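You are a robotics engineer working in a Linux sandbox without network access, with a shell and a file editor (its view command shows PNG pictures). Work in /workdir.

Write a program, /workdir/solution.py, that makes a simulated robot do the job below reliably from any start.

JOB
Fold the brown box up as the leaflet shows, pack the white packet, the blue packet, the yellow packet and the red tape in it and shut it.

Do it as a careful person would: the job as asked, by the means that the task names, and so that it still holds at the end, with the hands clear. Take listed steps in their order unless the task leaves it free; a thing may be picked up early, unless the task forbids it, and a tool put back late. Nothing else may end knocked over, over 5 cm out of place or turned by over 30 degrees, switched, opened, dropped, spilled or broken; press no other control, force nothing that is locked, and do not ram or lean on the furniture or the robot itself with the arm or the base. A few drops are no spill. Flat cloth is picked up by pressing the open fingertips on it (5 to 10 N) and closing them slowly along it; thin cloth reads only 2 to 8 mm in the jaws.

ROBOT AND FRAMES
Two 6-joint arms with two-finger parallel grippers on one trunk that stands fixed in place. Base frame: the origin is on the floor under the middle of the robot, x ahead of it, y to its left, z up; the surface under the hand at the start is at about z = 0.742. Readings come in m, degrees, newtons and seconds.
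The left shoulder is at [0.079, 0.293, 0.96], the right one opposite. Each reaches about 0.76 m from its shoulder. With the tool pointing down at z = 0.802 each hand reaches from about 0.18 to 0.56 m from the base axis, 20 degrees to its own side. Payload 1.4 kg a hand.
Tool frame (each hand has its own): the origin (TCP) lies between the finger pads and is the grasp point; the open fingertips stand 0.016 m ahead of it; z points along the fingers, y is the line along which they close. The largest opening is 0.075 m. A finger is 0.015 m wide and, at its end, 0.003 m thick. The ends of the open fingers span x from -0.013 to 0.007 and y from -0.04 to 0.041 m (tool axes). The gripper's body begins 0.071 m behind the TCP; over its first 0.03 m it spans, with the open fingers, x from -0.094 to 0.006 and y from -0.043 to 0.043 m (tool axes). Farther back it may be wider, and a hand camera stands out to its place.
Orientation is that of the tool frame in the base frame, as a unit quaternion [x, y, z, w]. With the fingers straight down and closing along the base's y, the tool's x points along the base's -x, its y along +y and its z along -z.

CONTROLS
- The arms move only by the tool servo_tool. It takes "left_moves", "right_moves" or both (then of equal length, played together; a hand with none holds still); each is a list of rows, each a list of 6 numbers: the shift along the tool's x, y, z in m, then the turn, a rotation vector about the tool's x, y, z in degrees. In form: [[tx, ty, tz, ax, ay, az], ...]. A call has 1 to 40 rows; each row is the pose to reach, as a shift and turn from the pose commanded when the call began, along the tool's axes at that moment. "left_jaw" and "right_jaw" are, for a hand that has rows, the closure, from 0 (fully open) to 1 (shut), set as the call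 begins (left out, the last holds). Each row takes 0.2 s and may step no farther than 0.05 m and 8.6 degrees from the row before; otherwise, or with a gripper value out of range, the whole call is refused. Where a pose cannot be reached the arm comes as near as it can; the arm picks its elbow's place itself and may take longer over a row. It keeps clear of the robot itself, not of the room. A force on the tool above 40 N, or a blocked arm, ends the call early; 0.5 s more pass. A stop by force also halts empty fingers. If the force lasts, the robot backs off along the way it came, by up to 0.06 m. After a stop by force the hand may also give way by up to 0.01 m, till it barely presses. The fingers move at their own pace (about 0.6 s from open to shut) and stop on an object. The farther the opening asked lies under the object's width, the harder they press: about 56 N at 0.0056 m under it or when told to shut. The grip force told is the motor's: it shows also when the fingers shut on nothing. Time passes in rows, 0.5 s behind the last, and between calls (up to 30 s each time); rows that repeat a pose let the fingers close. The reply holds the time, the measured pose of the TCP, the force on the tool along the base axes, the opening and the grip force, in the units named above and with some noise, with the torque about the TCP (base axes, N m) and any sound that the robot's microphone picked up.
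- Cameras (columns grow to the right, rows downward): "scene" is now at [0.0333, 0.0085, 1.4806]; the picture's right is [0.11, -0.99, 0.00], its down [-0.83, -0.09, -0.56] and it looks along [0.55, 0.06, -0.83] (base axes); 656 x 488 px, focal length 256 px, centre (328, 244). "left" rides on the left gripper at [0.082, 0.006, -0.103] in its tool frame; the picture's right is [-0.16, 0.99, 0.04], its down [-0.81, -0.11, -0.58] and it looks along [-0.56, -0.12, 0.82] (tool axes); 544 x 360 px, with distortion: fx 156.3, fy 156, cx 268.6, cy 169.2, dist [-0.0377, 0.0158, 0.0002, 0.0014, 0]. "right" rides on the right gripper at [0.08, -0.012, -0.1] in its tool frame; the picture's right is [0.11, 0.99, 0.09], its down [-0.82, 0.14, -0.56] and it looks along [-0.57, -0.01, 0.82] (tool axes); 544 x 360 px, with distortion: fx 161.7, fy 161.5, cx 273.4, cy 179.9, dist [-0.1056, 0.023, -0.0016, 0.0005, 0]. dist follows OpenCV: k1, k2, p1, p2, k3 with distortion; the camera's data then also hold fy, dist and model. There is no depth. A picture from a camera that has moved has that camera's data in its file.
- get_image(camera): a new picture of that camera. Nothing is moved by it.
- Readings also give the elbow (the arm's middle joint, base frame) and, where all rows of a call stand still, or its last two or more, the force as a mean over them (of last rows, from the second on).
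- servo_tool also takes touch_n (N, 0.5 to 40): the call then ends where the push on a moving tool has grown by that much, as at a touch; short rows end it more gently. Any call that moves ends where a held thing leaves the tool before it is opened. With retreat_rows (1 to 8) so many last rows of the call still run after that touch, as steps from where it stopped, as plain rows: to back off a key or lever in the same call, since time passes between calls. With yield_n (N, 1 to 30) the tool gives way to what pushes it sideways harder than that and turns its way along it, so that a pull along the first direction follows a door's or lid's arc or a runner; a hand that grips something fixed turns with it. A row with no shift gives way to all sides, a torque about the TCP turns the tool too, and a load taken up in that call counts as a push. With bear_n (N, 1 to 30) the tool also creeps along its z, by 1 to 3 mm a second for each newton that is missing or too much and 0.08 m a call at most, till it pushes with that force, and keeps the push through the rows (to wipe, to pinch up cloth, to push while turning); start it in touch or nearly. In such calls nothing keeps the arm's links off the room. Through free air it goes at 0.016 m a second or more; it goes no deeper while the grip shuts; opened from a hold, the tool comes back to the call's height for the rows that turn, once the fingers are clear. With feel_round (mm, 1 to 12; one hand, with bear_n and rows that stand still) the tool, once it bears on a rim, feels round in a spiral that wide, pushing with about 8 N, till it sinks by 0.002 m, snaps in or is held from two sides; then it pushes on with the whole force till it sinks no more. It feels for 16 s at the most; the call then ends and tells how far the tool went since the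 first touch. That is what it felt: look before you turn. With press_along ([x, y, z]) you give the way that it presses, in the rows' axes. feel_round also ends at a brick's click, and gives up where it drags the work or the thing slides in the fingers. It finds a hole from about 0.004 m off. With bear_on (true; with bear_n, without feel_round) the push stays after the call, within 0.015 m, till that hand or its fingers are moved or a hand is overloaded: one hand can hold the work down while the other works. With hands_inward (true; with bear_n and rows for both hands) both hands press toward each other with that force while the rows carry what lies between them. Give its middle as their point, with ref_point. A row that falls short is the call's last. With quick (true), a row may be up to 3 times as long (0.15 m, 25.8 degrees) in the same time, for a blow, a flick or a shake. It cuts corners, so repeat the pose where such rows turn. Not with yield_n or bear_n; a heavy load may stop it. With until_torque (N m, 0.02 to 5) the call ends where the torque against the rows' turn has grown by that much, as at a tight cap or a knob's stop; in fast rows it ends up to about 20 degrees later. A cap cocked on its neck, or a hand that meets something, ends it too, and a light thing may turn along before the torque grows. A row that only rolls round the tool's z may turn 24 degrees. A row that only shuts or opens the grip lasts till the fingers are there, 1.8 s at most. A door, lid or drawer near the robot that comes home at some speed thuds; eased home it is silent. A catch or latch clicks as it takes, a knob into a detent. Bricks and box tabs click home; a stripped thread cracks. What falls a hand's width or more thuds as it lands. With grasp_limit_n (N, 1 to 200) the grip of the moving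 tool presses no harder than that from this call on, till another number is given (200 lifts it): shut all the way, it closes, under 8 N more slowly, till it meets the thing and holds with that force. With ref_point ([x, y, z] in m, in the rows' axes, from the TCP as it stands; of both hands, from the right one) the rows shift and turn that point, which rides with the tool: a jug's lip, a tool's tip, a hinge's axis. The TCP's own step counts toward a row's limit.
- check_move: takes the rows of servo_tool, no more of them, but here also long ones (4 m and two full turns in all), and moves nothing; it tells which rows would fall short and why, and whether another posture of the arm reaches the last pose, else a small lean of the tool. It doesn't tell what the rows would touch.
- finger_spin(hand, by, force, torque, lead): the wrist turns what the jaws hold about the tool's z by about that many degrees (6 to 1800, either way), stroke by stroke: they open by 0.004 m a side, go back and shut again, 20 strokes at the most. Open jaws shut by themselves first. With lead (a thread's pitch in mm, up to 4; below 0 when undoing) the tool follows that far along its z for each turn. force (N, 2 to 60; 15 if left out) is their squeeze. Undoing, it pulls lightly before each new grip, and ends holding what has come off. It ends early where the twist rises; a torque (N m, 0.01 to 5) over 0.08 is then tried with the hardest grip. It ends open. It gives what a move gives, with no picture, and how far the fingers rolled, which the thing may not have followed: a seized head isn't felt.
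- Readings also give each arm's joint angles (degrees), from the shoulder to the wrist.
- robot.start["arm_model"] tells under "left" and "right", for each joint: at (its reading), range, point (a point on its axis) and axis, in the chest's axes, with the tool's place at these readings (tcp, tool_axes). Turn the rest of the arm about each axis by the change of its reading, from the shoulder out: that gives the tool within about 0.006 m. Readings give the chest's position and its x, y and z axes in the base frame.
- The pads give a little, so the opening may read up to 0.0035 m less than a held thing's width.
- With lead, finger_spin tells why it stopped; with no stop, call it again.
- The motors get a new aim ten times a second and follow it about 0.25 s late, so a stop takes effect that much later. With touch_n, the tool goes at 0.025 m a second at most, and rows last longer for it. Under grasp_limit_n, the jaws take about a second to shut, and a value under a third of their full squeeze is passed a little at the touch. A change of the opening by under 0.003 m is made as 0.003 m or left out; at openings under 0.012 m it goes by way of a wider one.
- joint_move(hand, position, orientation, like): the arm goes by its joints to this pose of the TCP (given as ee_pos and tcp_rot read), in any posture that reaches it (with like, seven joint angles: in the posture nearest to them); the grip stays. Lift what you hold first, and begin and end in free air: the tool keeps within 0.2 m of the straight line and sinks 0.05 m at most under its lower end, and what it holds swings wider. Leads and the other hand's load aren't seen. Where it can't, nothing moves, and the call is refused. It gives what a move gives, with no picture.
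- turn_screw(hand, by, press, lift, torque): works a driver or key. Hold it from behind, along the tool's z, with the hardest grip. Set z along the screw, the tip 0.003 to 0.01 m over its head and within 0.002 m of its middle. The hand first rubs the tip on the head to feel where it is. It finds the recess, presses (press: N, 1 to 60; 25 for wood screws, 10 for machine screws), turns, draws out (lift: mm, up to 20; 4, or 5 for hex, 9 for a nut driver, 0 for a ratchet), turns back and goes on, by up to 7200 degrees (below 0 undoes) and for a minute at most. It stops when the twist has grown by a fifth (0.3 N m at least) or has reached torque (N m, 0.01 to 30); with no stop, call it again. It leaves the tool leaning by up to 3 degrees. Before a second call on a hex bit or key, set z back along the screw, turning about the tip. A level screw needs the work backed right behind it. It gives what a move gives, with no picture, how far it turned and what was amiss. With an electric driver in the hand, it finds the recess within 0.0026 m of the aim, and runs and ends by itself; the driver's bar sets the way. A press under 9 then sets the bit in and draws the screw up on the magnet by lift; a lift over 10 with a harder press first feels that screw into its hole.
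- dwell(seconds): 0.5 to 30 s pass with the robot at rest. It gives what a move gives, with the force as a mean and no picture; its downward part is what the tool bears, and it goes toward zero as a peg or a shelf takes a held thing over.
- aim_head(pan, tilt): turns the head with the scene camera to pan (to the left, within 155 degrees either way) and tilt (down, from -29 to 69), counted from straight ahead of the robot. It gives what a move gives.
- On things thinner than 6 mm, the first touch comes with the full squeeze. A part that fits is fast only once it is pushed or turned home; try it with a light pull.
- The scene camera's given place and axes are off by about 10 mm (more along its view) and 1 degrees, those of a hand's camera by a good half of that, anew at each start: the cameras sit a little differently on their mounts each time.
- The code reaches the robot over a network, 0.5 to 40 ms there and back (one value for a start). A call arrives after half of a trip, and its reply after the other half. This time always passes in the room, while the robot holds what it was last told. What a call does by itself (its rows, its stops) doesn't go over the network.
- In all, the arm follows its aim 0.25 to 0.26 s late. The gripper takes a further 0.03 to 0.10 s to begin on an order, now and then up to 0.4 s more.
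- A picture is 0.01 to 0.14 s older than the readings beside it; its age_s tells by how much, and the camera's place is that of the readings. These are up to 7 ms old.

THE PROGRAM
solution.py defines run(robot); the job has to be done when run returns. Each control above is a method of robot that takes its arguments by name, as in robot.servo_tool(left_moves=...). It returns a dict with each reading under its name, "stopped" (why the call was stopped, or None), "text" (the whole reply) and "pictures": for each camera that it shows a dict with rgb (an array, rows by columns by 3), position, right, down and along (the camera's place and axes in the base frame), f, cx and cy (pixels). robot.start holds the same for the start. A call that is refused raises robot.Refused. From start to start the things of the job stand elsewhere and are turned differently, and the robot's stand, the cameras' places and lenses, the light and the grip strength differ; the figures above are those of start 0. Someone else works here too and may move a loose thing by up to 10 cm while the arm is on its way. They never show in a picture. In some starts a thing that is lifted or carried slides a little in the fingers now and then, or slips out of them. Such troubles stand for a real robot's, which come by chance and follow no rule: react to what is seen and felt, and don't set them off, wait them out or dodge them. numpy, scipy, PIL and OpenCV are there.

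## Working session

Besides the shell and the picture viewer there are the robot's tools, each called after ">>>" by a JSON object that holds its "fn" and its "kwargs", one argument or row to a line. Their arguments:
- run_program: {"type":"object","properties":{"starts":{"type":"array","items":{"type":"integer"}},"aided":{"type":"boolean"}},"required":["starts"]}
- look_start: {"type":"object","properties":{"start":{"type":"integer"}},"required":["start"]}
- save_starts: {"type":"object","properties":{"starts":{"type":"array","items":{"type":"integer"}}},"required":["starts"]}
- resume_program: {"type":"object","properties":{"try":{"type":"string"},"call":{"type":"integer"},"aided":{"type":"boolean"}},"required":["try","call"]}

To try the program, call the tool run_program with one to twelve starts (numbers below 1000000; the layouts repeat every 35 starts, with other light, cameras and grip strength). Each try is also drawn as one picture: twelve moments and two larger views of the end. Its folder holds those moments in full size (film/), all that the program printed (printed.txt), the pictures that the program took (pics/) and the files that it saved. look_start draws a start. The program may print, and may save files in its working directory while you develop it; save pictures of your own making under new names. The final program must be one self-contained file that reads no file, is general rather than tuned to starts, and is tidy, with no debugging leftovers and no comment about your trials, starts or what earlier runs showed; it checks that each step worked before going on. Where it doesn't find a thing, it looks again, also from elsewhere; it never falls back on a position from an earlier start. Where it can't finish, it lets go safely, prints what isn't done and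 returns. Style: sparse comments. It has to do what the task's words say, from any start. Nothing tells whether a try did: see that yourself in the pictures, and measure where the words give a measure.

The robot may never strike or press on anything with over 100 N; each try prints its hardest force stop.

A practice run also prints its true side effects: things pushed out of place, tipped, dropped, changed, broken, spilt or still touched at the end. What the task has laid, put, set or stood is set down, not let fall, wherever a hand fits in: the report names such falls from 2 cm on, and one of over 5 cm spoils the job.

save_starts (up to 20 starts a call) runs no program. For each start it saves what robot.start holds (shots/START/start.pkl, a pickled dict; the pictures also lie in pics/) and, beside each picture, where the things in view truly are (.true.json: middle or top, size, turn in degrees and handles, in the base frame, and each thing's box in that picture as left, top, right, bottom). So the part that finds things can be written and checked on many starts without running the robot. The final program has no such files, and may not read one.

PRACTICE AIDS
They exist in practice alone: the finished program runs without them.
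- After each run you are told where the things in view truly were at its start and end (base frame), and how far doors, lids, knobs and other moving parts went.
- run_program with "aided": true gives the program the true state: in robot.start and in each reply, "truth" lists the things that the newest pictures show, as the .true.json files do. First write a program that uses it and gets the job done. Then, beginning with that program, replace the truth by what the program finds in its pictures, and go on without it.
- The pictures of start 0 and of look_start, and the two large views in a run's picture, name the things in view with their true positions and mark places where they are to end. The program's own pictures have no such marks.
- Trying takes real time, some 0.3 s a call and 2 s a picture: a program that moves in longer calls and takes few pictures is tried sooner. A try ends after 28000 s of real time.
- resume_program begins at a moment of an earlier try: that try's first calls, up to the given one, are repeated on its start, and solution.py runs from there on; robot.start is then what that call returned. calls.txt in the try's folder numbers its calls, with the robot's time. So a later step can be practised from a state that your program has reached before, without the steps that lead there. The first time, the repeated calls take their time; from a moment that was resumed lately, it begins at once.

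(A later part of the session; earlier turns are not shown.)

>>> {"fn": "run_program", "kwargs": {
  "starts": [141,145,147,149,150,152,154,159,161,169],
  "aided": true
}}

```text
start 141: the program ran to its end; ended at 1718 s after 826 calls; force stops 1, the hardest at 40 N; side effects: none; picture: runs/100_start141/film.png
truly, at the start (base frame, m): brown box middle [0.445, -0.045, 0.732], turned 166.0 degrees; white packet middle [0.323, 0.156, 0.741], turned 63.0 degrees; brown box inside top [0.444, -0.047, 0.733], turned 166.0 degrees; blue packet middle [0.549, 0.216, 0.741], turned 174.0 degrees; yellow packet middle [0.647, 0.23, 0.74], turned -1.0 degrees; red tape middle [0.444, 0.2, 0.74], turned 42.0 degrees; brown box right side middle [0.331, -0.017, 0.732], turned to 0.0 degrees (shut 90.0, open 0.0); brown box right back ear middle [0.302, -0.136, 0.732], turned to 0.0 degrees (shut 90.0, open 0.0); brown box right front ear middle [0.36, 0.101, 0.732], turned to -0.0 degrees (shut 90.0, open 0.0); brown box back wall middle [0.416, -0.164, 0.732], turned to -0.0 degrees (shut 90.0, open 0.0); large buffing wheel middle [0.27, 0.316, 0.737], turned -61.0 degrees; knurled nut middle [0.423, 0.333, 0.738], turned 130.0 degrees; brown box inner wall middle [0.487, 0.129, 0.732], turned to -0.0 degrees (shut 90.0, open 0.0); brown box wall top middle [0.481, 0.101, 0.732], turned to -0.0 degrees (shut 90.0, open 0.0); brown box front wall middle [0.474, 0.073, 0.732], turned to -0.0 degrees (shut 90.0, open 0.0); brown box right lid wing middle [0.283, -0.256, 0.732], turned to 0.0 degrees (shut 90.0, open 0.0)
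truly, at the end (base frame, m): brown box middle [0.396, -0.021, 0.732], turned -177.0 degrees; white packet middle [0.323, 0.156, 0.741], turned 63.0 degrees; brown box inside top [0.396, -0.023, 0.733], turned -177.0 degrees; blue packet middle [0.549, 0.216, 0.741], turned 174.0 degrees; yellow packet middle [0.647, 0.23, 0.74], turned -1.0 degrees; red tape middle [0.444, 0.2, 0.74], turned 42.0 degrees; brown box right lid wing middle [0.326, -0.268, 0.752], turned to 97.2 degrees (shut 90.0, open 0.0); brown box lid middle [0.41, -0.26, 0.732], turned to 0.0 degrees (shut 90.0, open 0.0); brown box right back ear middle [0.339, -0.119, 0.757], turned to 88.2 degrees (shut 90.0, open 0.0); brown box back wall middle [0.403, -0.143, 0.732], turned to -0.0 degrees (shut 90.0, open 0.0); brown box lid flap middle [0.416, -0.372, 0.732], turned to 0.1 degrees (shut 90.0, open 0.0); brown box left lid wing middle [0.496, -0.259, 0.752], turned to 92.4 degrees (shut 90.0, open 0.0); brown box left back ear middle [0.465, -0.111, 0.757], turned to 88.6 degrees (shut 90.0, open 0.0); brown box right side middle [0.305, -0.027, 0.757], turned to 90.6 degrees (shut 90.0, open 0.0); polishing case middle [0.203, 0.587, 0.767], turned -92.0 degrees; brown box left side middle [0.488, -0.016, 0.757], turned to 89.6 degrees (shut 90.0, open 0.0)
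truly, parts that move: brown box right side turns from 90 (shut) to 0 (open) degrees: 0 at the start, 0 to 154 on the way, 90.6 at the end; brown box right back ear turns from 90 (shut) to 0 (open) degrees: 0 at the start, -47.9 to 150.6 on the way, 88.2 at the end; brown box right front ear turns from 90 (shut) to 0 (open) degrees: -0 at the start, -47.6 to 148.2 on the way, 89.6 at the end; brown box back wall turns from 90 (shut) to 0 (open) degrees: -0 at the start, -0.2 to 0.2 on the way, -0 at the end; brown box inner wall turns from 90 (shut) to 0 (open) degrees: -0 at the start, -0.3 to 108.6 on the way, 85.6 at the end; brown box wall top turns from 90 (shut) to 0 (open) degrees: -0 at the start, -0.1 to 98 on the way, 93.6 at the end; brown box front wall turns from 90 (shut) to 0 (open) degrees: -0 at the start, -0.7 to 91 on the way, 89.5 at the end; brown box right lid wing turns from 90 (shut) to 0 (open) degrees: 0 at the start, 0 to 163.2 on the way, 97.2 at the end

start 145: the program ran to its end; ended at 1188 s after 578 calls; force stops 0; side effects: none; picture: runs/100_start145/film.png
truly, at the start (base frame, m): brown box middle [0.421, -0.077, 0.745], turned 163.0 degrees; white packet middle [0.515, 0.177, 0.754], turned 179.0 degrees; brown box inside top [0.42, -0.079, 0.746], turned 163.0 degrees; blue packet middle [0.367, 0.182, 0.754], turned -46.0 degrees; yellow packet middle [0.616, 0.233, 0.753], turned 89.0 degrees; red tape middle [0.442, 0.253, 0.753], turned -165.0 degrees; brown box right side middle [0.309, -0.043, 0.745], turned to 0.0 degrees (shut 90.0, open 0.0); brown box right back ear middle [0.273, -0.16, 0.745], turned to 0.0 degrees (shut 90.0, open 0.0); brown box back wall middle [0.385, -0.194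, 0.745], turned to -0.0 degrees (shut 90.0, open 0.0); brown box right front ear middle [0.344, 0.074, 0.745], turned to -0.0 degrees (shut 90.0, open 0.0); brown box front wall middle [0.456, 0.04, 0.745], turned to -0.0 degrees (shut 90.0, open 0.0); brown box wall top middle [0.465, 0.067, 0.745], turned to -0.0 degrees (shut 90.0, open 0.0); large buffing wheel middle [0.293, 0.37, 0.75], turned -107.0 degrees; brown box left side middle [0.533, -0.112, 0.745], turned to 0.0 degrees (shut 90.0, open 0.0); brown box right lid wing middle [0.247, -0.278, 0.745], turned to 0.0 degrees (shut 90.0, open 0.0); small buffing wheel middle [0.36, 0.387, 0.75], turned -89.0 degrees
truly, at the end (base frame, m): brown box middle [0.391, -0.014, 0.745], turned 175.0 degrees; white packet middle [0.515, 0.177, 0.754], turned 179.0 degrees; brown box inside top [0.391, -0.016, 0.746], turned 175.0 degrees; blue packet middle [0.367, 0.182, 0.754], turned -46.0 degrees; yellow packet middle [0.616, 0.233, 0.753], turned 89.0 degrees; red tape middle [0.442, 0.253, 0.753], turned -165.0 degrees; brown box left lid wing middle [0.46, -0.264, 0.765], turned to 80.4 degrees (shut 90.0, open 0.0); brown box lid middle [0.37, -0.253, 0.745], turned to 0.0 degrees (shut 90.0, open 0.0); brown box lid flap middle [0.36, -0.365, 0.745], turned to 0.1 degrees (shut 90.0, open 0.0); brown box left back ear middle [0.446, -0.112, 0.771], turned to 90.8 degrees (shut 90.0, open 0.0); brown box back wall middle [0.38, -0.136, 0.745], turned to -0.0 degrees (shut 90.0, open 0.0); brown box right lid wing middle [0.263, -0.247, 0.745], turned to 0.0 degrees (shut 90.0, open 0.0); brown box right back ear middle [0.32, -0.101, 0.77], turned to 91.7 degrees (shut 90.0, open 0.0); brown box left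 side middle [0.483, -0.022, 0.77], turned to 88.9 degrees (shut 90.0, open 0.0); polishing case middle [0.26, 0.623, 0.78], turned -89.0 degrees; medium buffing wheel middle [0.219, 0.392, 0.75], turned -52.0 degrees
truly, parts that move: brown box right side turns from 90 (shut) to 0 (open) degrees: 0 at the start, 0 to 148.4 on the way, 89.7 at the end; brown box right back ear turns from 90 (shut) to 0 (open) degrees: 0 at the start, -28.1 to 156.4 on the way, 91.7 at the end; brown box back wall turns from 90 (shut) to 0 (open) degrees: -0 at the start, -0.5 to 0.4 on the way, -0 at the end; brown box right front ear turns from 90 (shut) to 0 (open) degrees: -0 at the start, -27.9 to 151.8 on the way, 89.6 at the end; brown box front wall turns from 90 (shut) to 0 (open) degrees: -0 at the start, -0.4 to 90.6 on the way, 89.5 at the end; brown box wall top turns from 90 (shut) to 0 (open) degrees: -0 at the start, -0 to 98.1 on the way, 80.2 at the end; brown box left side turns from 90 (shut) to 0 (open) degrees: 0 at the start, 0 to 150.7 on the way, 88.9 at the end; brown box right lid wing turns from 90 (shut) to 0 (open) degrees: 0 at the start, 0 to 0 on the way, 0 at the end

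start 147: the program ran to its end; ended at 504 s after 252 calls; force stops 0; side effects: none; picture: runs/100_start147/film.png
truly, at the start (base frame, m): brown box middle [0.437, -0.133, 0.744], turned -179.0 degrees; white packet middle [0.591, 0.182, 0.753], turned 20.0 degrees; brown box inside top [0.437, -0.135, 0.745], turned -179.0 degrees; blue packet middle [0.31, 0.245, 0.753], turned -163.0 degrees; yellow packet middle [0.42, 0.249, 0.752], turned 176.0 degrees; red tape middle [0.32, 0.164, 0.752], turned 24.0 degrees; brown box right side middle [0.32, -0.136, 0.744], turned to 0.0 degrees (shut 90.0, open 0.0); brown box right front ear middle [0.317, -0.013, 0.744], turned to -0.0 degrees (shut 90.0, open 0.0); brown box right back ear middle [0.323, -0.258, 0.744], turned to 0.0 degrees (shut 90.0, open 0.0); brown box front wall middle [0.434, -0.011, 0.744], turned to -0.0 degrees (shut 90.0, open 0.0); brown box wall top middle [0.434, 0.018, 0.744], turned to -0.0 degrees (shut 90.0, open 0.0); brown box back wall middle [0.44, -0.255, 0.744], turned to -0.0 degrees (shut 90.0, open 0.0); small buffing wheel middle [0.366, 0.368, 0.749], turned -85.0 degrees; large buffing wheel middle [0.259, 0.369, 0.749], turned -103.0 degrees; brown box inner wall middle [0.433, 0.046, 0.744], turned to 0.0 degrees (shut 90.0, open 0.0); medium buffing wheel middle [0.183, 0.359, 0.749], turned -106.0 degrees
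truly, at the end (base frame, m): brown box middle [0.296, -0.103, 0.744], turned -175.0 degrees; white packet middle [0.591, 0.182, 0.753], turned 20.0 degrees; brown box inside top [0.296, -0.104, 0.745], turned -175.0 degrees; blue packet middle [0.31, 0.245, 0.753], turned -163.0 degrees; yellow packet middle [0.42, 0.249, 0.752], turned 176.0 degrees; red tape middle [0.32, 0.164, 0.752], turned 24.0 degrees; brown box left side middle [0.41, -0.093, 0.756], turned to 28.8 degrees (shut 90.0, open 0.0); brown box left back ear middle [0.42, -0.215, 0.756], turned to 0.3 degrees (shut 90.0, open 0.0); brown box back wall middle [0.307, -0.225, 0.744], turned to -0.0 degrees (shut 90.0, open 0.0); brown box left front ear middle [0.399, 0.029, 0.756], turned to 0.0 degrees (shut 90.0, open 0.0); brown box left lid wing middle [0.423, -0.336, 0.744], turned to 1.4 degrees (shut 90.0, open 0.0); brown box right side middle [0.204, -0.111, 0.77], turned to 87.3 degrees (shut 90.0, open 0.0); brown box front wall middle [0.286, 0.019, 0.744], turned to 0.1 degrees (shut 90.0, open 0.0); brown box right back ear middle [0.207, -0.232, 0.769], turned to -15.1 degrees (shut 90.0, open 0.0); brown box lid middle [0.316, -0.341, 0.744], turned to 0.0 degrees (shut 90.0, open 0.0); brown box wall top middle [0.284, 0.048, 0.744], turned to -0.0 degrees (shut 90.0, open 0.0)
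truly, parts that move: brown box right side turns from 90 (shut) to 0 (open) degrees: 0 at the start, 0 to 150.2 on the way, 87.3 at the end; brown box right front ear turns from 90 (shut) to 0 (open) degrees: -0 at the start, -34.6 to -0 on the way, -14.8 at the end; brown box right back ear turns from 90 (shut) to 0 (open) degrees: 0 at the start, -35 to 0.1 on the way, -15.1 at the end; brown box front wall turns from 90 (shut) to 0 (open) degrees: -0 at the start, -0 to 0.4 on the way, 0.1 at the end; brown box wall top turns from 90 (shut) to 0 (open) degrees: -0 at the start, -0 to -0 on the way, -0 at the end; brown box back wall turns from 90 (shut) to 0 (open) degrees: -0 at the start, -0 to 4 on the way, -0 at the end; brown box inner wall turns from 90 (shut) to 0 (open) degrees: 0 at the start, 0 to 0 on the way, -0 at the end; brown box left side turns from 90 (shut) to 0 (open) degrees: 0 at the start, 0 to 94.8 on the way, 28.8 at the end

start 149: the program ran to its end; ended at 1304 s after 618 calls; force stops 2, the hardest at 40 N; side effects: none; picture: runs/100_start149/film.png
truly, at the start (base frame, m): brown box middle [0.476, -0.06, 0.734], turned 167.0 degrees; white packet middle [0.578, 0.224, 0.743], turned 163.0 degrees; brown box inside top [0.475, -0.061, 0.735], turned 167.0 degrees; blue packet middle [0.666, 0.292, 0.743], turned 170.0 degrees; yellow packet middle [0.487, 0.341, 0.742], turned -70.0 degrees; red tape middle [0.345, 0.238, 0.742], turned -138.0 degrees; brown box right side middle [0.362, -0.032, 0.734], turned to 0.0 degrees (shut 90.0, open 0.0); brown box right back ear middle [0.334, -0.151, 0.734], turned to 0.0 degrees (shut 90.0, open 0.0); large buffing wheel middle [0.276, 0.406, 0.739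], turned -97.0 degrees; small buffing wheel middle [0.352, 0.439, 0.739], turned -41.0 degrees; brown box back wall middle [0.447, -0.178, 0.734], turned to -0.0 degrees (shut 90.0, open 0.0); medium buffing wheel middle [0.192, 0.377, 0.739], turned -122.0 degrees; brown box right front ear middle [0.391, 0.087, 0.734], turned to -0.0 degrees (shut 90.0, open 0.0); brown box right lid wing middle [0.315, -0.271, 0.734], turned to 0.0 degrees (shut 90.0, open 0.0); knurled nut middle [0.468, 0.456, 0.74], turned 76.0 degrees; brown box front wall middle [0.504, 0.059, 0.734], turned to -0.0 degrees (shut 90.0, open 0.0)
truly, at the end (base frame, m): brown box middle [0.402, -0.029, 0.734], turned 168.0 degrees; white packet middle [0.578, 0.224, 0.743], turned 163.0 degrees; brown box inside top [0.402, -0.03, 0.735], turned 168.0 degrees; blue packet middle [0.666, 0.292, 0.743], turned 170.0 degrees; yellow packet middle [0.487, 0.341, 0.742], turned -70.0 degrees; red tape middle [0.345, 0.238, 0.742], turned -138.0 degrees; brown box left lid wing middle [0.44, -0.284, 0.754], turned to 87.8 degrees (shut 90.0, open 0.0); brown box lid middle [0.355, -0.263, 0.734], turned to 0.0 degrees (shut 90.0, open 0.0); brown box lid flap middle [0.332, -0.373, 0.734], turned to 0.3 degrees (shut 90.0, open 0.0); brown box left back ear middle [0.446, -0.133, 0.76], turned to 89.4 degrees (shut 90.0, open 0.0); brown box back wall middle [0.378, -0.149, 0.734], turned to -0.0 degrees (shut 90.0, open 0.0); brown box right lid wing middle [0.249, -0.245, 0.734], turned to -0.0 degrees (shut 90.0, open 0.0); brown box right back ear middle [0.322, -0.108, 0.76], turned to 89.4 degrees (shut 90.0, open 0.0); brown box left side middle [0.493, -0.047, 0.76], turned to 88.7 degrees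 (shut 90.0, open 0.0); polishing case middle [0.238, 0.67, 0.769], turned -80.0 degrees; large buffing wheel middle [0.276, 0.406, 0.739], turned -97.0 degrees
truly, parts that move: brown box right side turns from 90 (shut) to 0 (open) degrees: 0 at the start, 0 to 143.7 on the way, 88.7 at the end; brown box right back ear turns from 90 (shut) to 0 (open) degrees: 0 at the start, -16.8 to 153 on the way, 89.4 at the end; brown box back wall turns from 90 (shut) to 0 (open) degrees: -0 at the start, -0.6 to 0.1 on the way, -0 at the end; brown box right front ear turns from 90 (shut) to 0 (open) degrees: -0 at the start, -16.5 to 147.6 on the way, 89.6 at the end; brown box right lid wing turns from 90 (shut) to 0 (open) degrees: 0 at the start, 0 to 0 on the way, -0 at the end; brown box front wall turns from 90 (shut) to 0 (open) degrees: -0 at the start, -0.4 to 90.7 on the way, 89.5 at the end; brown box lid turns from 90 (shut) to 0 (open) degrees: 0 at the start, -0.6 to 0.2 on the way, 0 at the end; brown box lid flap turns from 90 (shut) to 0 (open) degrees: 0 at the start, 0 to 0.3 on the way, 0.3 at the end

start 150: the program ran to its end; ended at 1550 s after 806 calls; force stops 2, the hardest at 40 N; side effects: none; picture: runs/100_start150/film.png
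truly, at the start (base frame, m): brown box middle [0.502, -0.147, 0.734], turned -174.0 degrees; white packet middle [0.346, 0.16, 0.743], turned 59.0 degrees; brown box inside top [0.502, -0.148, 0.735], turned -174.0 degrees; blue packet middle [0.431, 0.228, 0.743], turned -78.0 degrees; yellow packet middle [0.44, 0.123, 0.742], turned -73.0 degrees; red tape middle [0.574, 0.21, 0.742], turned -132.0 degrees; brown box right front ear middle [0.373, -0.037, 0.734], turned to -0.0 degrees (shut 90.0, open 0.0); brown box right side middle [0.386, -0.159, 0.734], turned to 0.0 degrees (shut 90.0, open 0.0); small buffing wheel middle [0.367, 0.313, 0.739], turned -119.0 degrees; brown box front wall middle [0.489, -0.025, 0.734], turned to -0.0 degrees (shut 90.0, open 0.0); large buffing wheel middle [0.282, 0.321, 0.739], turned -84.0 degrees; knurled nut middle [0.458, 0.315, 0.74], turned 125.0 degrees; brown box inner wall middle [0.483, 0.032, 0.734], turned to 0.0 degrees (shut 90.0, open 0.0); brown box wall top middle [0.486, 0.004, 0.734], turned to -0.0 degrees (shut 90.0, open 0.0); brown box right back ear middle [0.398, -0.28, 0.734], turned to 0.0 degrees (shut 90.0, open 0.0); oil bottle middle [0.433, 0.372, 0.77], turned -38.0 degrees
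truly, at the end (base frame, m): brown box middle [0.416, -0.041, 0.734], turned 178.0 degrees; brown box wall top middle [0.42, 0.053, 0.785], turned to 81.0 degrees (shut 90.0, open 0.0); brown box inner wall middle [0.42, 0.049, 0.761], turned to 98.1 degrees (shut 90.0, open 0.0); brown box front wall middle [0.42, 0.056, 0.759], turned to 89.5 degrees (shut 90.0, open 0.0); brown box lid flap middle [0.42, 0.044, 0.757], turned to 85.4 degrees (shut 90.0, open 0.0); brown box lid middle [0.416, -0.048, 0.781], turned to 94.4 degrees (shut 90.0, open 0.0); brown box right lid wing middle [0.33, -0.042, 0.761], turned to 91.4 degrees (shut 90.0, open 0.0); brown box right side middle [0.325, -0.037, 0.759], turned to 89.9 degrees (shut 90.0, open 0.0); brown box left side middle [0.508, -0.045, 0.759], turned to 90.5 degrees (shut 90.0, open 0.0); brown box back wall middle [0.413, -0.138, 0.759], turned to 87.7 degrees (shut 90.0, open 0.0); brown box right back ear middle [0.35, -0.132, 0.759], turned to 89.5 degrees (shut 90.0, open 0.0); knurled nut middle [0.458, 0.315, 0.74], turned 125.0 degrees; small buffing wheel middle [0.367, 0.313, 0.739], turned -119.0 degrees; large buffing wheel middle [0.282, 0.321, 0.739], turned -84.0 degrees; oil bottle middle [0.433, 0.372, 0.77], turned -38.0 degrees; box leaflet middle [0.763, -0.121, 0.865], turned -84.0 degrees
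truly, parts that move: brown box right front ear turns from 90 (shut) to 0 (open) degrees: -0 at the start, -22.4 to 149.5 on the way, 89.6 at the end; brown box right side turns from 90 (shut) to 0 (open) degrees: 0 at the start, 0 to 146.1 on the way, 89.9 at the end; brown box front wall turns from 90 (shut) to 0 (open) degrees: -0 at the start, -0.9 to 91.5 on the way, 89.5 at the end; brown box inner wall turns from 90 (shut) to 0 (open) degrees: 0 at the start, -0.2 to 109.7 on the way, 98.1 at the end; brown box wall top turns from 90 (shut) to 0 (open) degrees: -0 at the start, -0 to 98.3 on the way, 81 at the end; brown box right back ear turns from 90 (shut) to 0 (open) degrees: 0 at the start, -22.8 to 154.7 on the way, 89.5 at the end; brown box back wall turns from 90 (shut) to 0 (open) degrees: -0 at the start, -0.6 to 90.5 on the way, 87.7 at the end; brown box right lid wing turns from 90 (shut) to 0 (open) degrees: 0 at the start, 0 to 168 on the way, 91.4 at the end

start 152: the program ran to its end; ended at 1608 s after 793 calls; force stops 0; side effects: none; picture: runs/100_start152/film.png
truly, at the start (base frame, m): brown box middle [0.423, -0.181, 0.744], turned 175.0 degrees; white packet middle [0.575, 0.109, 0.753], turned 72.0 degrees; brown box inside top [0.422, -0.182, 0.745], turned 175.0 degrees; blue packet middle [0.495, 0.056, 0.753], turned -138.0 degrees; yellow packet middle [0.442, 0.14, 0.752], turned 131.0 degrees; red tape middle [0.327, 0.122, 0.752], turned -177.0 degrees; small buffing wheel middle [0.355, 0.23, 0.749], turned -112.0 degrees; brown box right side middle [0.306, -0.17, 0.744], turned to 0.0 degrees (shut 90.0, open 0.0); large buffing wheel middle [0.284, 0.243, 0.749], turned -113.0 degrees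; brown box right back ear middle [0.295, -0.291, 0.744], turned to 0.0 degrees (shut 90.0, open 0.0); brown box right front ear middle [0.318, -0.048, 0.744], turned to -0.0 degrees (shut 90.0, open 0.0); brown box back wall middle [0.411, -0.302, 0.744], turned to -0.0 degrees (shut 90.0, open 0.0); brown box front wall middle [0.434, -0.059, 0.744], turned to -0.0 degrees (shut 90.0, open 0.0); knurled nut middle [0.492, 0.271, 0.75], turned 77.0 degrees; brown box wall top middle [0.437, -0.03, 0.744], turned to -0.0 degrees (shut 90.0, open 0.0); brown box left side middle [0.539, -0.192, 0.744], turned to 0.0 degrees (shut 90.0, open 0.0)
truly, at the end (base frame, m): brown box middle [0.408, -0.07, 0.744], turned 168.0 degrees; brown box inside top [0.408, -0.072, 0.745], turned 168.0 degrees; brown box lid middle [0.406, -0.077, 0.792], turned to 94.4 degrees (shut 90.0, open 0.0); brown box wall top middle [0.427, 0.021, 0.795], turned to 94.6 degrees (shut 90.0, open 0.0); brown box right lid wing middle [0.326, -0.057, 0.772], turned to 101.8 degrees (shut 90.0, open 0.0); brown box right side middle [0.318, -0.051, 0.77], turned to 89.8 degrees (shut 90.0, open 0.0); brown box inner wall middle [0.426, 0.018, 0.769], turned to 84.7 degrees (shut 90.0, open 0.0); brown box lid flap middle [0.426, 0.013, 0.767], turned to 85.3 degrees (shut 90.0, open 0.0); brown box front wall middle [0.428, 0.025, 0.77], turned to 89.5 degrees (shut 90.0, open 0.0); brown box right back ear middle [0.327, -0.148, 0.77], turned to 89.5 degrees (shut 90.0, open 0.0); brown box left lid wing middle [0.49, -0.092, 0.771], turned to 95.8 degrees (shut 90.0, open 0.0); brown box back wall middle [0.388, -0.165, 0.77], turned to 87.7 degrees (shut 90.0, open 0.0); brown box left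 side middle [0.497, -0.089, 0.77], turned to 89.8 degrees (shut 90.0, open 0.0); small buffing wheel middle [0.355, 0.23, 0.749], turned -112.0 degrees; large buffing wheel middle [0.284, 0.243, 0.749], turned -113.0 degrees; box leaflet middle [0.694, -0.243, 0.875], turned -92.0 degrees
truly, parts that move: brown box right side turns from 90 (shut) to 0 (open) degrees: 0 at the start, 0 to 151.1 on the way, 89.8 at the end; brown box right back ear turns from 90 (shut) to 0 (open) degrees: 0 at the start, -38.4 to 155.7 on the way, 89.5 at the end; brown box right front ear turns from 90 (shut) to 0 (open) degrees: -0 at the start, -37.9 to 152.1 on the way, 89.6 at the end; brown box back wall turns from 90 (shut) to 0 (open) degrees: -0 at the start, -0.7 to 90.5 on the way, 87.7 at the end; brown box front wall turns from 90 (shut) to 0 (open) degrees: -0 at the start, -0.9 to 90.8 on the way, 89.5 at the end; brown box wall top turns from 90 (shut) to 0 (open) degrees: -0 at the start, -1.4 to 98 on the way, 94.6 at the end; brown box left side turns from 90 (shut) to 0 (open) degrees: 0 at the start, 0 to 150.4 on the way, 89.8 at the end; brown box inner wall turns from 90 (shut) to 0 (open) degrees: 0 at the start, 0 to 111.4 on the way, 84.7 at the end

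start 154: the program ran to its end; ended at 1433 s after 718 calls; force stops 0; side effects: none; picture: runs/100_start154/film.png
truly, at the start (base frame, m): brown box middle [0.387, -0.088, 0.747], turned -165.0 degrees; white packet middle [0.489, 0.19, 0.757], turned 21.0 degrees; brown box inside top [0.388, -0.089, 0.749], turned -165.0 degrees; blue packet middle [0.387, 0.283, 0.756], turned -50.0 degrees; yellow packet middle [0.285, 0.167, 0.756], turned 30.0 degrees; red tape middle [0.637, 0.204, 0.755], turned 76.0 degrees; brown box right front ear middle [0.243, 0.001, 0.747], turned to -0.0 degrees (shut 90.0, open 0.0); brown box right side middle [0.274, -0.118, 0.747], turned to 0.0 degrees (shut 90.0, open 0.0); brown box front wall middle [0.356, 0.031, 0.747], turned to -0.0 degrees (shut 90.0, open 0.0); brown box wall top middle [0.348, 0.059, 0.747], turned to -0.0 degrees (shut 90.0, open 0.0); brown box inner wall middle [0.341, 0.086, 0.747], turned to 0.0 degrees (shut 90.0, open 0.0); brown box right back ear middle [0.305, -0.235, 0.747], turned to 0.0 degrees (shut 90.0, open 0.0); small buffing wheel middle [0.264, 0.311, 0.753], turned -88.0 degrees; brown box left front ear middle [0.469, 0.061, 0.747], turned to -0.0 degrees (shut 90.0, open 0.0); brown box back wall middle [0.419, -0.206, 0.747], turned to -0.0 degrees (shut 90.0, open 0.0); brown box left side middle [0.5, -0.057, 0.747], turned to 0.0 degrees (shut 90.0, open 0.0)
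truly, at the end (base frame, m): brown box middle [0.404, -0.006, 0.747], turned 178.0 degrees; white packet middle [0.362, -0.044, 0.76], turned -92.0 degrees; brown box inside top [0.404, -0.008, 0.749], turned 178.0 degrees; blue packet middle [0.443, 0.023, 0.759], turned -92.0 degrees; yellow packet middle [0.432, -0.035, 0.759], turned -3.0 degrees; red tape middle [0.366, 0.019, 0.758], turned 88.0 degrees; polishing case middle [0.141, 0.591, 0.783], turned -88.0 degrees; oil bottle middle [0.301, 0.429, 0.784], turned -123.0 degrees; white polish bar middle [0.315, 0.562, 0.758], turned -81.0 degrees; brown polish bar middle [0.381, 0.514, 0.758], turned -57.0 degrees; green polish bar middle [0.33, 0.668, 0.758], turned -102.0 degrees; large buffing wheel middle [0.182, 0.325, 0.753], turned -83.0 degrees; knurled nut middle [0.367, 0.388, 0.753], turned 119.0 degrees; small buffing wheel middle [0.264, 0.311, 0.753], turned -88.0 degrees; wax tin middle [0.339, 0.749, 0.759], turned -27.0 degrees; polishing kit leaflet middle [0.535, 0.607, 0.878], turned -83.0 degrees
truly, parts that move: brown box right front ear turns from 90 (shut) to 0 (open) degrees: -0 at the start, -28.4 to 152.7 on the way, 89.6 at the end; brown box right side turns from 90 (shut) to 0 (open) degrees: 0 at the start, 0 to 148.5 on the way, 89.8 at the end; brown box front wall turns from 90 (shut) to 0 (open) degrees: -0 at the start, -0.6 to 90.7 on the way, 89.5 at the end; brown box wall top turns from 90 (shut) to 0 (open) degrees: -0 at the start, -0.1 to 98.2 on the way, 80.6 at the end; brown box inner wall turns from 90 (shut) to 0 (open) degrees: 0 at the start, -0.8 to 105.7 on the way, 98.5 at the end; brown box right back ear turns from 90 (shut) to 0 (open) degrees: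 0 at the start, -28.8 to 155.2 on the way, 91.5 at the end; brown box left front ear turns from 90 (shut) to 0 (open) degrees: -0 at the start, -23.3 to 150.4 on the way, 89.7 at the end; brown box back wall turns from 90 (shut) to 0 (open) degrees: -0 at the start, -0.3 to 90.5 on the way, 47.1 at the end

start 159: the program ran to its end; ended at 1244 s after 608 calls; force stops 1, the hardest at 40 N; side effects: none; picture: runs/100_start159/film.png
truly, at the start (base frame, m): brown box middle [0.443, -0.088, 0.744], turned -170.0 degrees; white packet middle [0.328, 0.15, 0.754], turned 83.0 degrees; brown box inside top [0.443, -0.09, 0.746], turned -170.0 degrees; blue packet middle [0.412, 0.249, 0.753], turned -88.0 degrees; yellow packet middle [0.54, 0.229, 0.753], turned 100.0 degrees; red tape middle [0.623, 0.205, 0.752], turned 133.0 degrees; small buffing wheel middle [0.322, 0.352, 0.75], turned -105.0 degrees; large buffing wheel middle [0.247, 0.356, 0.75], turned -83.0 degrees; brown box right side middle [0.328, -0.11, 0.744], turned to 0.0 degrees (shut 90.0, open 0.0); brown box right front ear middle [0.306, 0.011, 0.744], turned to -0.0 degrees (shut 90.0, open 0.0); knurled nut middle [0.4, 0.39, 0.75], turned 83.0 degrees; oil bottle middle [0.369, 0.444, 0.781], turned -86.0 degrees; brown box inner wall middle [0.411, 0.088, 0.744], turned to 0.0 degrees (shut 90.0, open 0.0); brown box right back ear middle [0.35, -0.229, 0.744], turned to 0.0 degrees (shut 90.0, open 0.0); brown box wall top middle [0.416, 0.06, 0.744], turned to -0.0 degrees (shut 90.0, open 0.0); brown box front wall middle [0.421, 0.032, 0.744], turned to -0.0 degrees (shut 90.0, open 0.0)
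truly, at the end (base frame, m): brown box middle [0.417, -0.03, 0.745], turned -179.0 degrees; white packet middle [0.328, 0.15, 0.754], turned 83.0 degrees; brown box inside top [0.417, -0.032, 0.746], turned -179.0 degrees; blue packet middle [0.412, 0.249, 0.753], turned -88.0 degrees; yellow packet middle [0.54, 0.229, 0.753], turned 100.0 degrees; red tape middle [0.623, 0.205, 0.752], turned 133.0 degrees; brown box left lid wing middle [0.513, -0.271, 0.764], turned to 74.7 degrees (shut 90.0, open 0.0); brown box lid middle [0.421, -0.269, 0.744], turned to 0.0 degrees (shut 90.0, open 0.0); brown box lid flap middle [0.422, -0.382, 0.745], turned to 0.1 degrees (shut 90.0, open 0.0); brown box left back ear middle [0.482, -0.122, 0.771], turned to 91.1 degrees (shut 90.0, open 0.0); brown box back wall middle [0.419, -0.152, 0.745], turned to -0.0 degrees (shut 90.0, open 0.0); brown box right lid wing middle [0.314, -0.274, 0.745], turned to 0.1 degrees (shut 90.0, open 0.0); brown box right back ear middle [0.356, -0.125, 0.77], turned to 88.5 degrees (shut 90.0, open 0.0); brown box left side middle [0.509, -0.029, 0.77], turned to 88.7 degrees (shut 90.0, open 0.0); box leaflet middle [0.701, -0.091, 0.876], turned -87.0 degrees; polishing case middle [0.216, 0.612, 0.78], turned -87.0 degrees
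truly, parts that move: brown box right side turns from 90 (shut) to 0 (open) degrees: 0 at the start, 0 to 147.3 on the way, 89.9 at the end; brown box right front ear turns from 90 (shut) to 0 (open) degrees: -0 at the start, -25.9 to 145.7 on the way, 89.6 at the end; brown box inner wall turns from 90 (shut) to 0 (open) degrees: 0 at the start, -0.4 to 109.8 on the way, 99 at the end; brown box right back ear turns from 90 (shut) to 0 (open) degrees: 0 at the start, -26.3 to 150.7 on the way, 88.5 at the end; brown box wall top turns from 90 (shut) to 0 (open) degrees: -0 at the start, -0.1 to 98.2 on the way, 80.1 at the end; brown box front wall turns from 90 (shut) to 0 (open) degrees: -0 at the start, -0.1 to 91.6 on the way, 89.5 at the end; brown box right lid wing turns from 90 (shut) to 0 (open) degrees: 0 at the start, 0 to 0.1 on the way, 0.1 at the end; brown box left front ear turns from 90 (shut) to 0 (open) degrees: -0 at the start, -24.2 to 147.1 on the way, 89.6 at the end

start 161: the program ran to its end; ended at 1740 s after 844 calls; force stops 1, the hardest at 40 N; side effects: none; picture: runs/100_start161/film.png
truly, at the start (base frame, m): brown box middle [0.386, -0.063, 0.75], turned 173.0 degrees; white packet middle [0.472, 0.172, 0.759], turned 78.0 degrees; brown box inside top [0.386, -0.065, 0.751], turned 173.0 degrees; blue packet middle [0.594, 0.135, 0.759], turned 65.0 degrees; yellow packet middle [0.4, 0.222, 0.758], turned -19.0 degrees; red tape middle [0.324, 0.18, 0.758], turned 21.0 degrees; brown box right side middle [0.27, -0.05, 0.75], turned to 0.0 degrees (shut 90.0, open 0.0); brown box right back ear middle [0.256, -0.171, 0.75], turned to 0.0 degrees (shut 90.0, open 0.0); brown box right front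 ear middle [0.284, 0.072, 0.75], turned to -0.0 degrees (shut 90.0, open 0.0); brown box back wall middle [0.373, -0.185, 0.75], turned to -0.0 degrees (shut 90.0, open 0.0); brown box front wall middle [0.4, 0.058, 0.75], turned to -0.0 degrees (shut 90.0, open 0.0); brown box wall top middle [0.404, 0.087, 0.75], turned to -0.0 degrees (shut 90.0, open 0.0); brown box inner wall middle [0.407, 0.115, 0.75], turned to 0.0 degrees (shut 90.0, open 0.0); brown box left side middle [0.503, -0.076, 0.75], turned to 0.0 degrees (shut 90.0, open 0.0); brown box right lid wing middle [0.252, -0.292, 0.75], turned to 0.0 degrees (shut 90.0, open 0.0); brown box left back ear middle [0.489, -0.197, 0.75], turned to 0.0 degrees (shut 90.0, open 0.0)
truly, at the end (base frame, m): brown box wall top middle [0.425, 0.089, 0.802], turned to 80.1 degrees (shut 90.0, open 0.0); brown box inner wall middle [0.424, 0.085, 0.777], turned to 99.0 degrees (shut 90.0, open 0.0); brown box front wall middle [0.426, 0.092, 0.776], turned to 89.5 degrees (shut 90.0, open 0.0); brown box lid flap middle [0.423, 0.08, 0.773], turned to 85.4 degrees (shut 90.0, open 0.0); brown box lid middle [0.406, -0.01, 0.798], turned to 94.4 degrees (shut 90.0, open 0.0); brown box right lid wing middle [0.32, 0.009, 0.777], turned to 88.1 degrees (shut 90.0, open 0.0); brown box right side middle [0.317, 0.014, 0.776], turned to 89.9 degrees (shut 90.0, open 0.0); brown box left side middle [0.497, -0.02, 0.776], turned to 89.6 degrees (shut 90.0, open 0.0); brown box back wall middle [0.389, -0.099, 0.776], turned to 87.7 degrees (shut 90.0, open 0.0); brown box right back ear middle [0.328, -0.083, 0.775], turned to 89.5 degrees (shut 90.0, open 0.0); box leaflet middle [0.665, -0.13, 0.881], turned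 -91.0 degrees; knurled nut middle [0.372, 0.382, 0.756], turned 108.0 degrees; small buffing wheel middle [0.301, 0.381, 0.755], turned -74.0 degrees; large buffing wheel middle [0.226, 0.389, 0.755], turned -97.0 degrees; battery cell middle [0.322, -0.838, 0.787], turned 89.0 degrees; battery cell middle [0.366, -0.838, 0.787], turned 89.0 degrees
truly, parts that move: brown box right side turns from 90 (shut) to 0 (open) degrees: 0 at the start, 0 to 145.7 on the way, 89.9 at the end; brown box right back ear turns from 90 (shut) to 0 (open) degrees: 0 at the start, -21.8 to 150.7 on the way, 89.5 at the end; brown box right front ear turns from 90 (shut) to 0 (open) degrees: -0 at the start, -21.4 to 153.4 on the way, 89.6 at the end; brown box back wall turns from 90 (shut) to 0 (open) degrees: -0 at the start, -0.8 to 90.5 on the way, 87.7 at the end; brown box front wall turns from 90 (shut) to 0 (open) degrees: -0 at the start, -0.8 to 91.2 on the way, 89.5 at the end; brown box wall top turns from 90 (shut) to 0 (open) degrees: -0 at the start, -0 to 97.7 on the way, 80.1 at the end; brown box inner wall turns from 90 (shut) to 0 (open) degrees: 0 at the start, 0 to 107.9 on the way, 99 at the end; brown box left side turns from 90 (shut) to 0 (open) degrees: 0 at the start, 0 to 147.2 on the way, 89.6 at the end

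start 169: the program ran to its end; ended at 1173 s after 594 calls; force stops 0; side effects: none; picture: runs/100_start169/film.png
truly, at the start (base frame, m): brown box middle [0.525, -0.228, 0.735], turned 160.0 degrees; white packet middle [0.458, 0.078, 0.744], turned -85.0 degrees; brown box inside top [0.524, -0.229, 0.736], turned 160.0 degrees; blue packet middle [0.414, 0.005, 0.744], turned 2.0 degrees; yellow packet middle [0.748, 0.073, 0.743], turned 3.0 degrees; red tape middle [0.532, 0.077, 0.743], turned -22.0 degrees; medium buffing wheel middle [0.287, 0.237, 0.74], turned -76.0 degrees; large buffing wheel middle [0.365, 0.23, 0.74], turned -86.0 degrees; small buffing wheel middle [0.45, 0.221, 0.74], turned -99.0 degrees; brown box right side middle [0.415, -0.187, 0.735], turned to 0.0 degrees (shut 90.0, open 0.0); brown box right front ear middle [0.457, -0.072, 0.735], turned to -0.0 degrees (shut 90.0, open 0.0); knurled nut middle [0.533, 0.251, 0.741], turned 89.0 degrees; brown box right back ear middle [0.373, -0.302, 0.735], turned to 0.0 degrees (shut 90.0, open 0.0); oil bottle middle [0.536, 0.321, 0.771], turned -116.0 degrees; brown box inner wall middle [0.587, -0.059, 0.735], turned to -0.0 degrees (shut 90.0, open 0.0); polishing case middle [0.316, 0.473, 0.77], turned -85.0 degrees
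truly, at the end (base frame, m): brown box middle [0.461, -0.232, 0.735], turned -168.0 degrees; brown box inside top [0.462, -0.233, 0.736], turned -168.0 degrees; blue packet middle [0.6, 0.132, 0.744], turned 65.0 degrees; yellow packet middle [0.748, 0.073, 0.743], turned 3.0 degrees; brown box right front ear middle [0.379, -0.153, 0.762], turned to 87.6 degrees (shut 90.0, open 0.0); brown box front wall middle [0.436, -0.113, 0.739], turned to 9.5 degrees (shut 90.0, open 0.0); brown box right side middle [0.37, -0.251, 0.76], turned to 86.8 degrees (shut 90.0, open 0.0); brown box inner wall middle [0.425, -0.063, 0.762], turned to 8.4 degrees (shut 90.0, open 0.0); brown box left front ear middle [0.505, -0.126, 0.762], turned to 86.6 degrees (shut 90.0, open 0.0); brown box wall top middle [0.43, -0.085, 0.745], turned to 19.2 degrees (shut 90.0, open 0.0); brown box left side middle [0.553, -0.212, 0.76], turned to 85.6 degrees (shut 90.0, open 0.0); brown box right back ear middle [0.418, -0.336, 0.762], turned to 90.1 degrees (shut 90.0, open 0.0); brown box left back ear middle [0.544, -0.31, 0.762], turned to 89.2 degrees (shut 90.0, open 0.0); brown box back wall middle [0.487, -0.351, 0.735], turned to -0.1 degrees (shut 90.0, open 0.0); brown box right lid wing middle [0.407, -0.491, 0.735], turned to 0.0 degrees (shut 90.0, open 0.0); brown box lid middle [0.511, -0.466, 0.735], turned to 0.1 degrees (shut 90.0, open 0.0)
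truly, parts that move: brown box right side turns from 90 (shut) to 0 (open) degrees: 0 at the start, 0 to 149.2 on the way, 86.8 at the end; brown box right front ear turns from 90 (shut) to 0 (open) degrees: -0 at the start, -30.9 to 148.5 on the way, 87.6 at the end; brown box right back ear turns from 90 (shut) to 0 (open) degrees: 0 at the start, -31.4 to 154.2 on the way, 90.1 at the end; brown box inner wall turns from 90 (shut) to 0 (open) degrees: -0 at the start, -0.3 to 25.8 on the way, 8.4 at the end; brown box front wall turns from 90 (shut) to 0 (open) degrees: -0 at the start, -0.1 to 68.7 on the way, 9.5 at the end; brown box wall top turns from 90 (shut) to 0 (open) degrees: -0 at the start, -0.1 to 37.6 on the way, 19.2 at the end; brown box right lid wing turns from 90 (shut) to 0 (open) degrees: 0 at the start, 0 to 0 on the way, 0 at the end; brown box back wall turns from 90 (shut) to 0 (open) degrees: -0 at the start, -0.2 to 0.2 on the way, -0.1 at the end
```

```bash
cd /workdir; for d in runs/100*; do echo $d $(tail -1 $d/log.txt | cut -c1-200); done
```

```text
runs/100_start141 END 826 Failed("the right wing doesn't stay folded") {} [('guarded', 1858), ('work', 1734), ('crease', 1689)]
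runs/100_start145 END 578 Failed("the left wing doesn't stay folded") {} [('guarded', 1858), ('work', 1734), ('crease', 1689)]
runs/100_start147 END 252 SystemError('box moved') {} [('work', 1727), ('crease', 1687), ('do', 1652), ('act', 1644), ('watch', 1848)]
runs/100_start149 END 618 Failed("the left wing doesn't stay folded") {} [('guarded', 1858), ('work', 1734), ('crease', 1689)]
runs/100_start150 DONE 806 0
runs/100_start152 DONE 793 0
runs/100_start154 END 718 NoWay('no hand gets at the lid') {'reach': 4870, 'touched1': 1601, 'plate0': 15, 'virtual': 246} [('work', 1739), ('do', 1652), ('act', 1638), ('shut', 1415), ('first', 749)]
runs/100_start159 END 608 Failed("the left wing doesn't stay folded") {} [('guarded', 1858), ('work', 1734), ('crease', 1689)]
runs/100_start161 DONE 844 0
runs/100_start169 END 594 Failed("the inner wall doesn't stay folded") {'things': 1} [('guarded', 1858), ('work', 1731), ('front', 1704), ('crease', 1689)]
```

```bash
cd /workdir
for s in 141 145 149 159 150 152 154 161; do echo -n "$s: "; awk '/^[0-9]+ /{f=/wing/; if(f) printf "| %s %s%s ", $1, substr($2,1,1), substr($3,1,1)} f&&/held/{for(i=1;i<=NF;i++) if($i~/^[LR]w=/) printf "(%s)", substr($i,4)} f&&/watch/{for(i=1;i<=NF;i++) if($i~/^[LR]w=/) printf "%s ", substr($i,4)} f&&/SETBACK/{printf "<%s>", $NF}' runs/100_start$s/log.txt; echo; done; grep -A9 -m2 "lay_over left wing" runs/100_start159/log.txt | cut -c1-130;  grep -A8 -m1 "lay_over left wing" runs/100_start145/log.txt | cut -c1-130
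```

```text
141: | 456 sl (11)| 470 sl (53)| 488 sl (64)| 510 sl (126)74 | 526 ll <fingers>87 | 540 ll (130)87 | 556 ll (129)| 574 ll (128)87 | 590 ll (125)| 608 ll (126)87 | 622 ll <fingers>| 644 sr (48)24 | 662 sr (92)(65)34 | 678 sr (117)68 | 694 lr (131)78 | 706 lr (128)78 | 720 lr (130)78 | 739 lr (126)78 | 752 lr (126)78 | 764 lr (126)78 | 781 lr (125)78 | 794 lr (130)78 | 810 lr (163)97 
145: | 397 sl (15)| 412 sl (59)| 428 sl (65)35 | 448 sl (122)71 | 464 ll (124)74 | 476 ll (124)74 | 488 ll (130)| 503 ll (135)80 | 518 ll (125)80 | 532 ll (134)| 547 ll (118)| 563 ll (124)80 
149: | 432 sl (16)| 450 sl (67)37 | 466 sl (125)73 | 482 ll (123)| 500 ll (124)73 | 516 ll <stopped>88 | 530 ll (130)88 | 544 ll (131)| 560 ll (128)88 | 574 ll (123)| 592 ll (134)88 | 606 ll (124)88 
159: | 408 sl (8)| 422 sl (12)| 438 sl (52)| 454 sl (119)| 476 ll (125)| 494 ll (125)| 514 ll (125)74 | 530 ll (124)| 546 ll (124)| 563 ll (124)74 | 576 ll (126)| 592 ll (126)75 
150: | 452 sl (9)| 468 sl (50)25 | 484 sl (60)| 505 sl (122)71 | 522 ll (124)73 | 536 ll (163)| 560 sr (18)| 579 sr (61)33 | 596 sr (114)66 | 616 lr <stopped>92 
152: | 408 sl (16)| 422 sl (64)| 438 sl (128)| 456 ll (125)75 | 472 ll (124)75 | 484 ll (124)75 | 496 ll (127)| 514 ll (126)| 529 ll (134)80 | 544 ll (126)| 561 ll (162)| 578 sr (11)| 595 sr (53)28 | 608 sr (111)64 | 626 lr (172)103 
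154: | 396 sl (14)| 412 sl (57)| 430 sl (62)| 452 sl (120)70 | 468 ll <fingers>90 | 492 sr (15)| 512 sr (55)| 530 sr (114)66 | 552 lr (172)103 
161: | 461 sl (12)| 476 sl (53)| 494 sl (90)52 | 510 sl (144)| 528 ll (127)85 | 544 ll (133)| 559 ll (124)| 574 ll (124)| 590 ll (152)91 | 604 sr (11)| 618 sr (57)| 636 sr (113)66 | 654 lr (150)89 
476 lay_over left wing 152 r(0,0,0,28)1.0
  482 pinch 2,35,4,35: r -92,252,35 e8,-1,1 F0,0,2 o2.1 | box428,-23/-179 Lw=86
  486 held -22,29,-20,30: r -69,253,30 e-13,0,13 F3,1,17 o2.5 | Lw=125
  487 back -4,35,-2,36: r -84,251,35 e0,-2,0 F2,1,1 o2.1 | box426,-23/-179 Lw=94
  494 watch: |
494 lay_over left wing 152 r(0,0,0,28)1.0
  502 pinch 0,37,2,37: r -95,252,37 e1,-2,4 F-1,0,-0 o2.1 | box432,-24/-179 Lw=88
  506 held -21,28,-19,29: r -74,253,29 e-18,-0,12 F-0,-1,15 o2.3 | Lw=125
  507 back -5,34,-3,34: r -84,252,34 e1,-1,-1 F2,0,1 o2.1 | box426,-26/-179 Lw=94
  514 watch: |
514 lay_over left wing 152 r(0,180,0,28)1.0
  521 pinch 0,35,2,35: r -91,254,35 e7,-1,-0 F3,-1,2 o2.1 | box428,-26/-179 Lw=87
  525 held -22,29,-20,30: r -69,252,30 e-13,-1,13 F2,0,16 o2.3 | Lw=125
  526 back -4,35,-2,35: r -83,254,35 e1,1,-0 F2,-0,0 o2.1 | box425,-26/-179 Lw=94
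  530 watch: | box424,-26/-179 Lw=74
464 lay_over left wing 152 r(0,0,0,28)1.0
  467 pinch 2,33,4,33: r -94,254,33 e4,1,-1 F0,-0,1 o2.2 | box408,-13/176 Lw=88
  471 held -20,27,-18,28: r -71,253,28 e-15,0,11 F2,-0,15 o2.5 | box407,-13/176 Lw=124
  472 back -5,34,-3,34: r -84,254,34 e1,1,-1 F2,0,-0 o2.2 | box404,-12/176 Lw=94
  476 watch: | box403,-12/175 Lw=74
476 lay_over left wing 152 r(25,0,0,28)1.0
  479 pinch 2,33,4,33: r -93,279,33 e5,1,-1 F1,-1,1 o2.2 | box405,-13/175 Lw=88
  483 held -18,27,-15,29: r -72,279,28 e-16,1,11 F-0,0,14 o2.5 | box404,-13/175 Lw=124
  484 back -3,35,-1,35: r -83,278,35 e1,-0,-0 F3,-1,1 o2.2 | box401,-13/175 Lw=94
```

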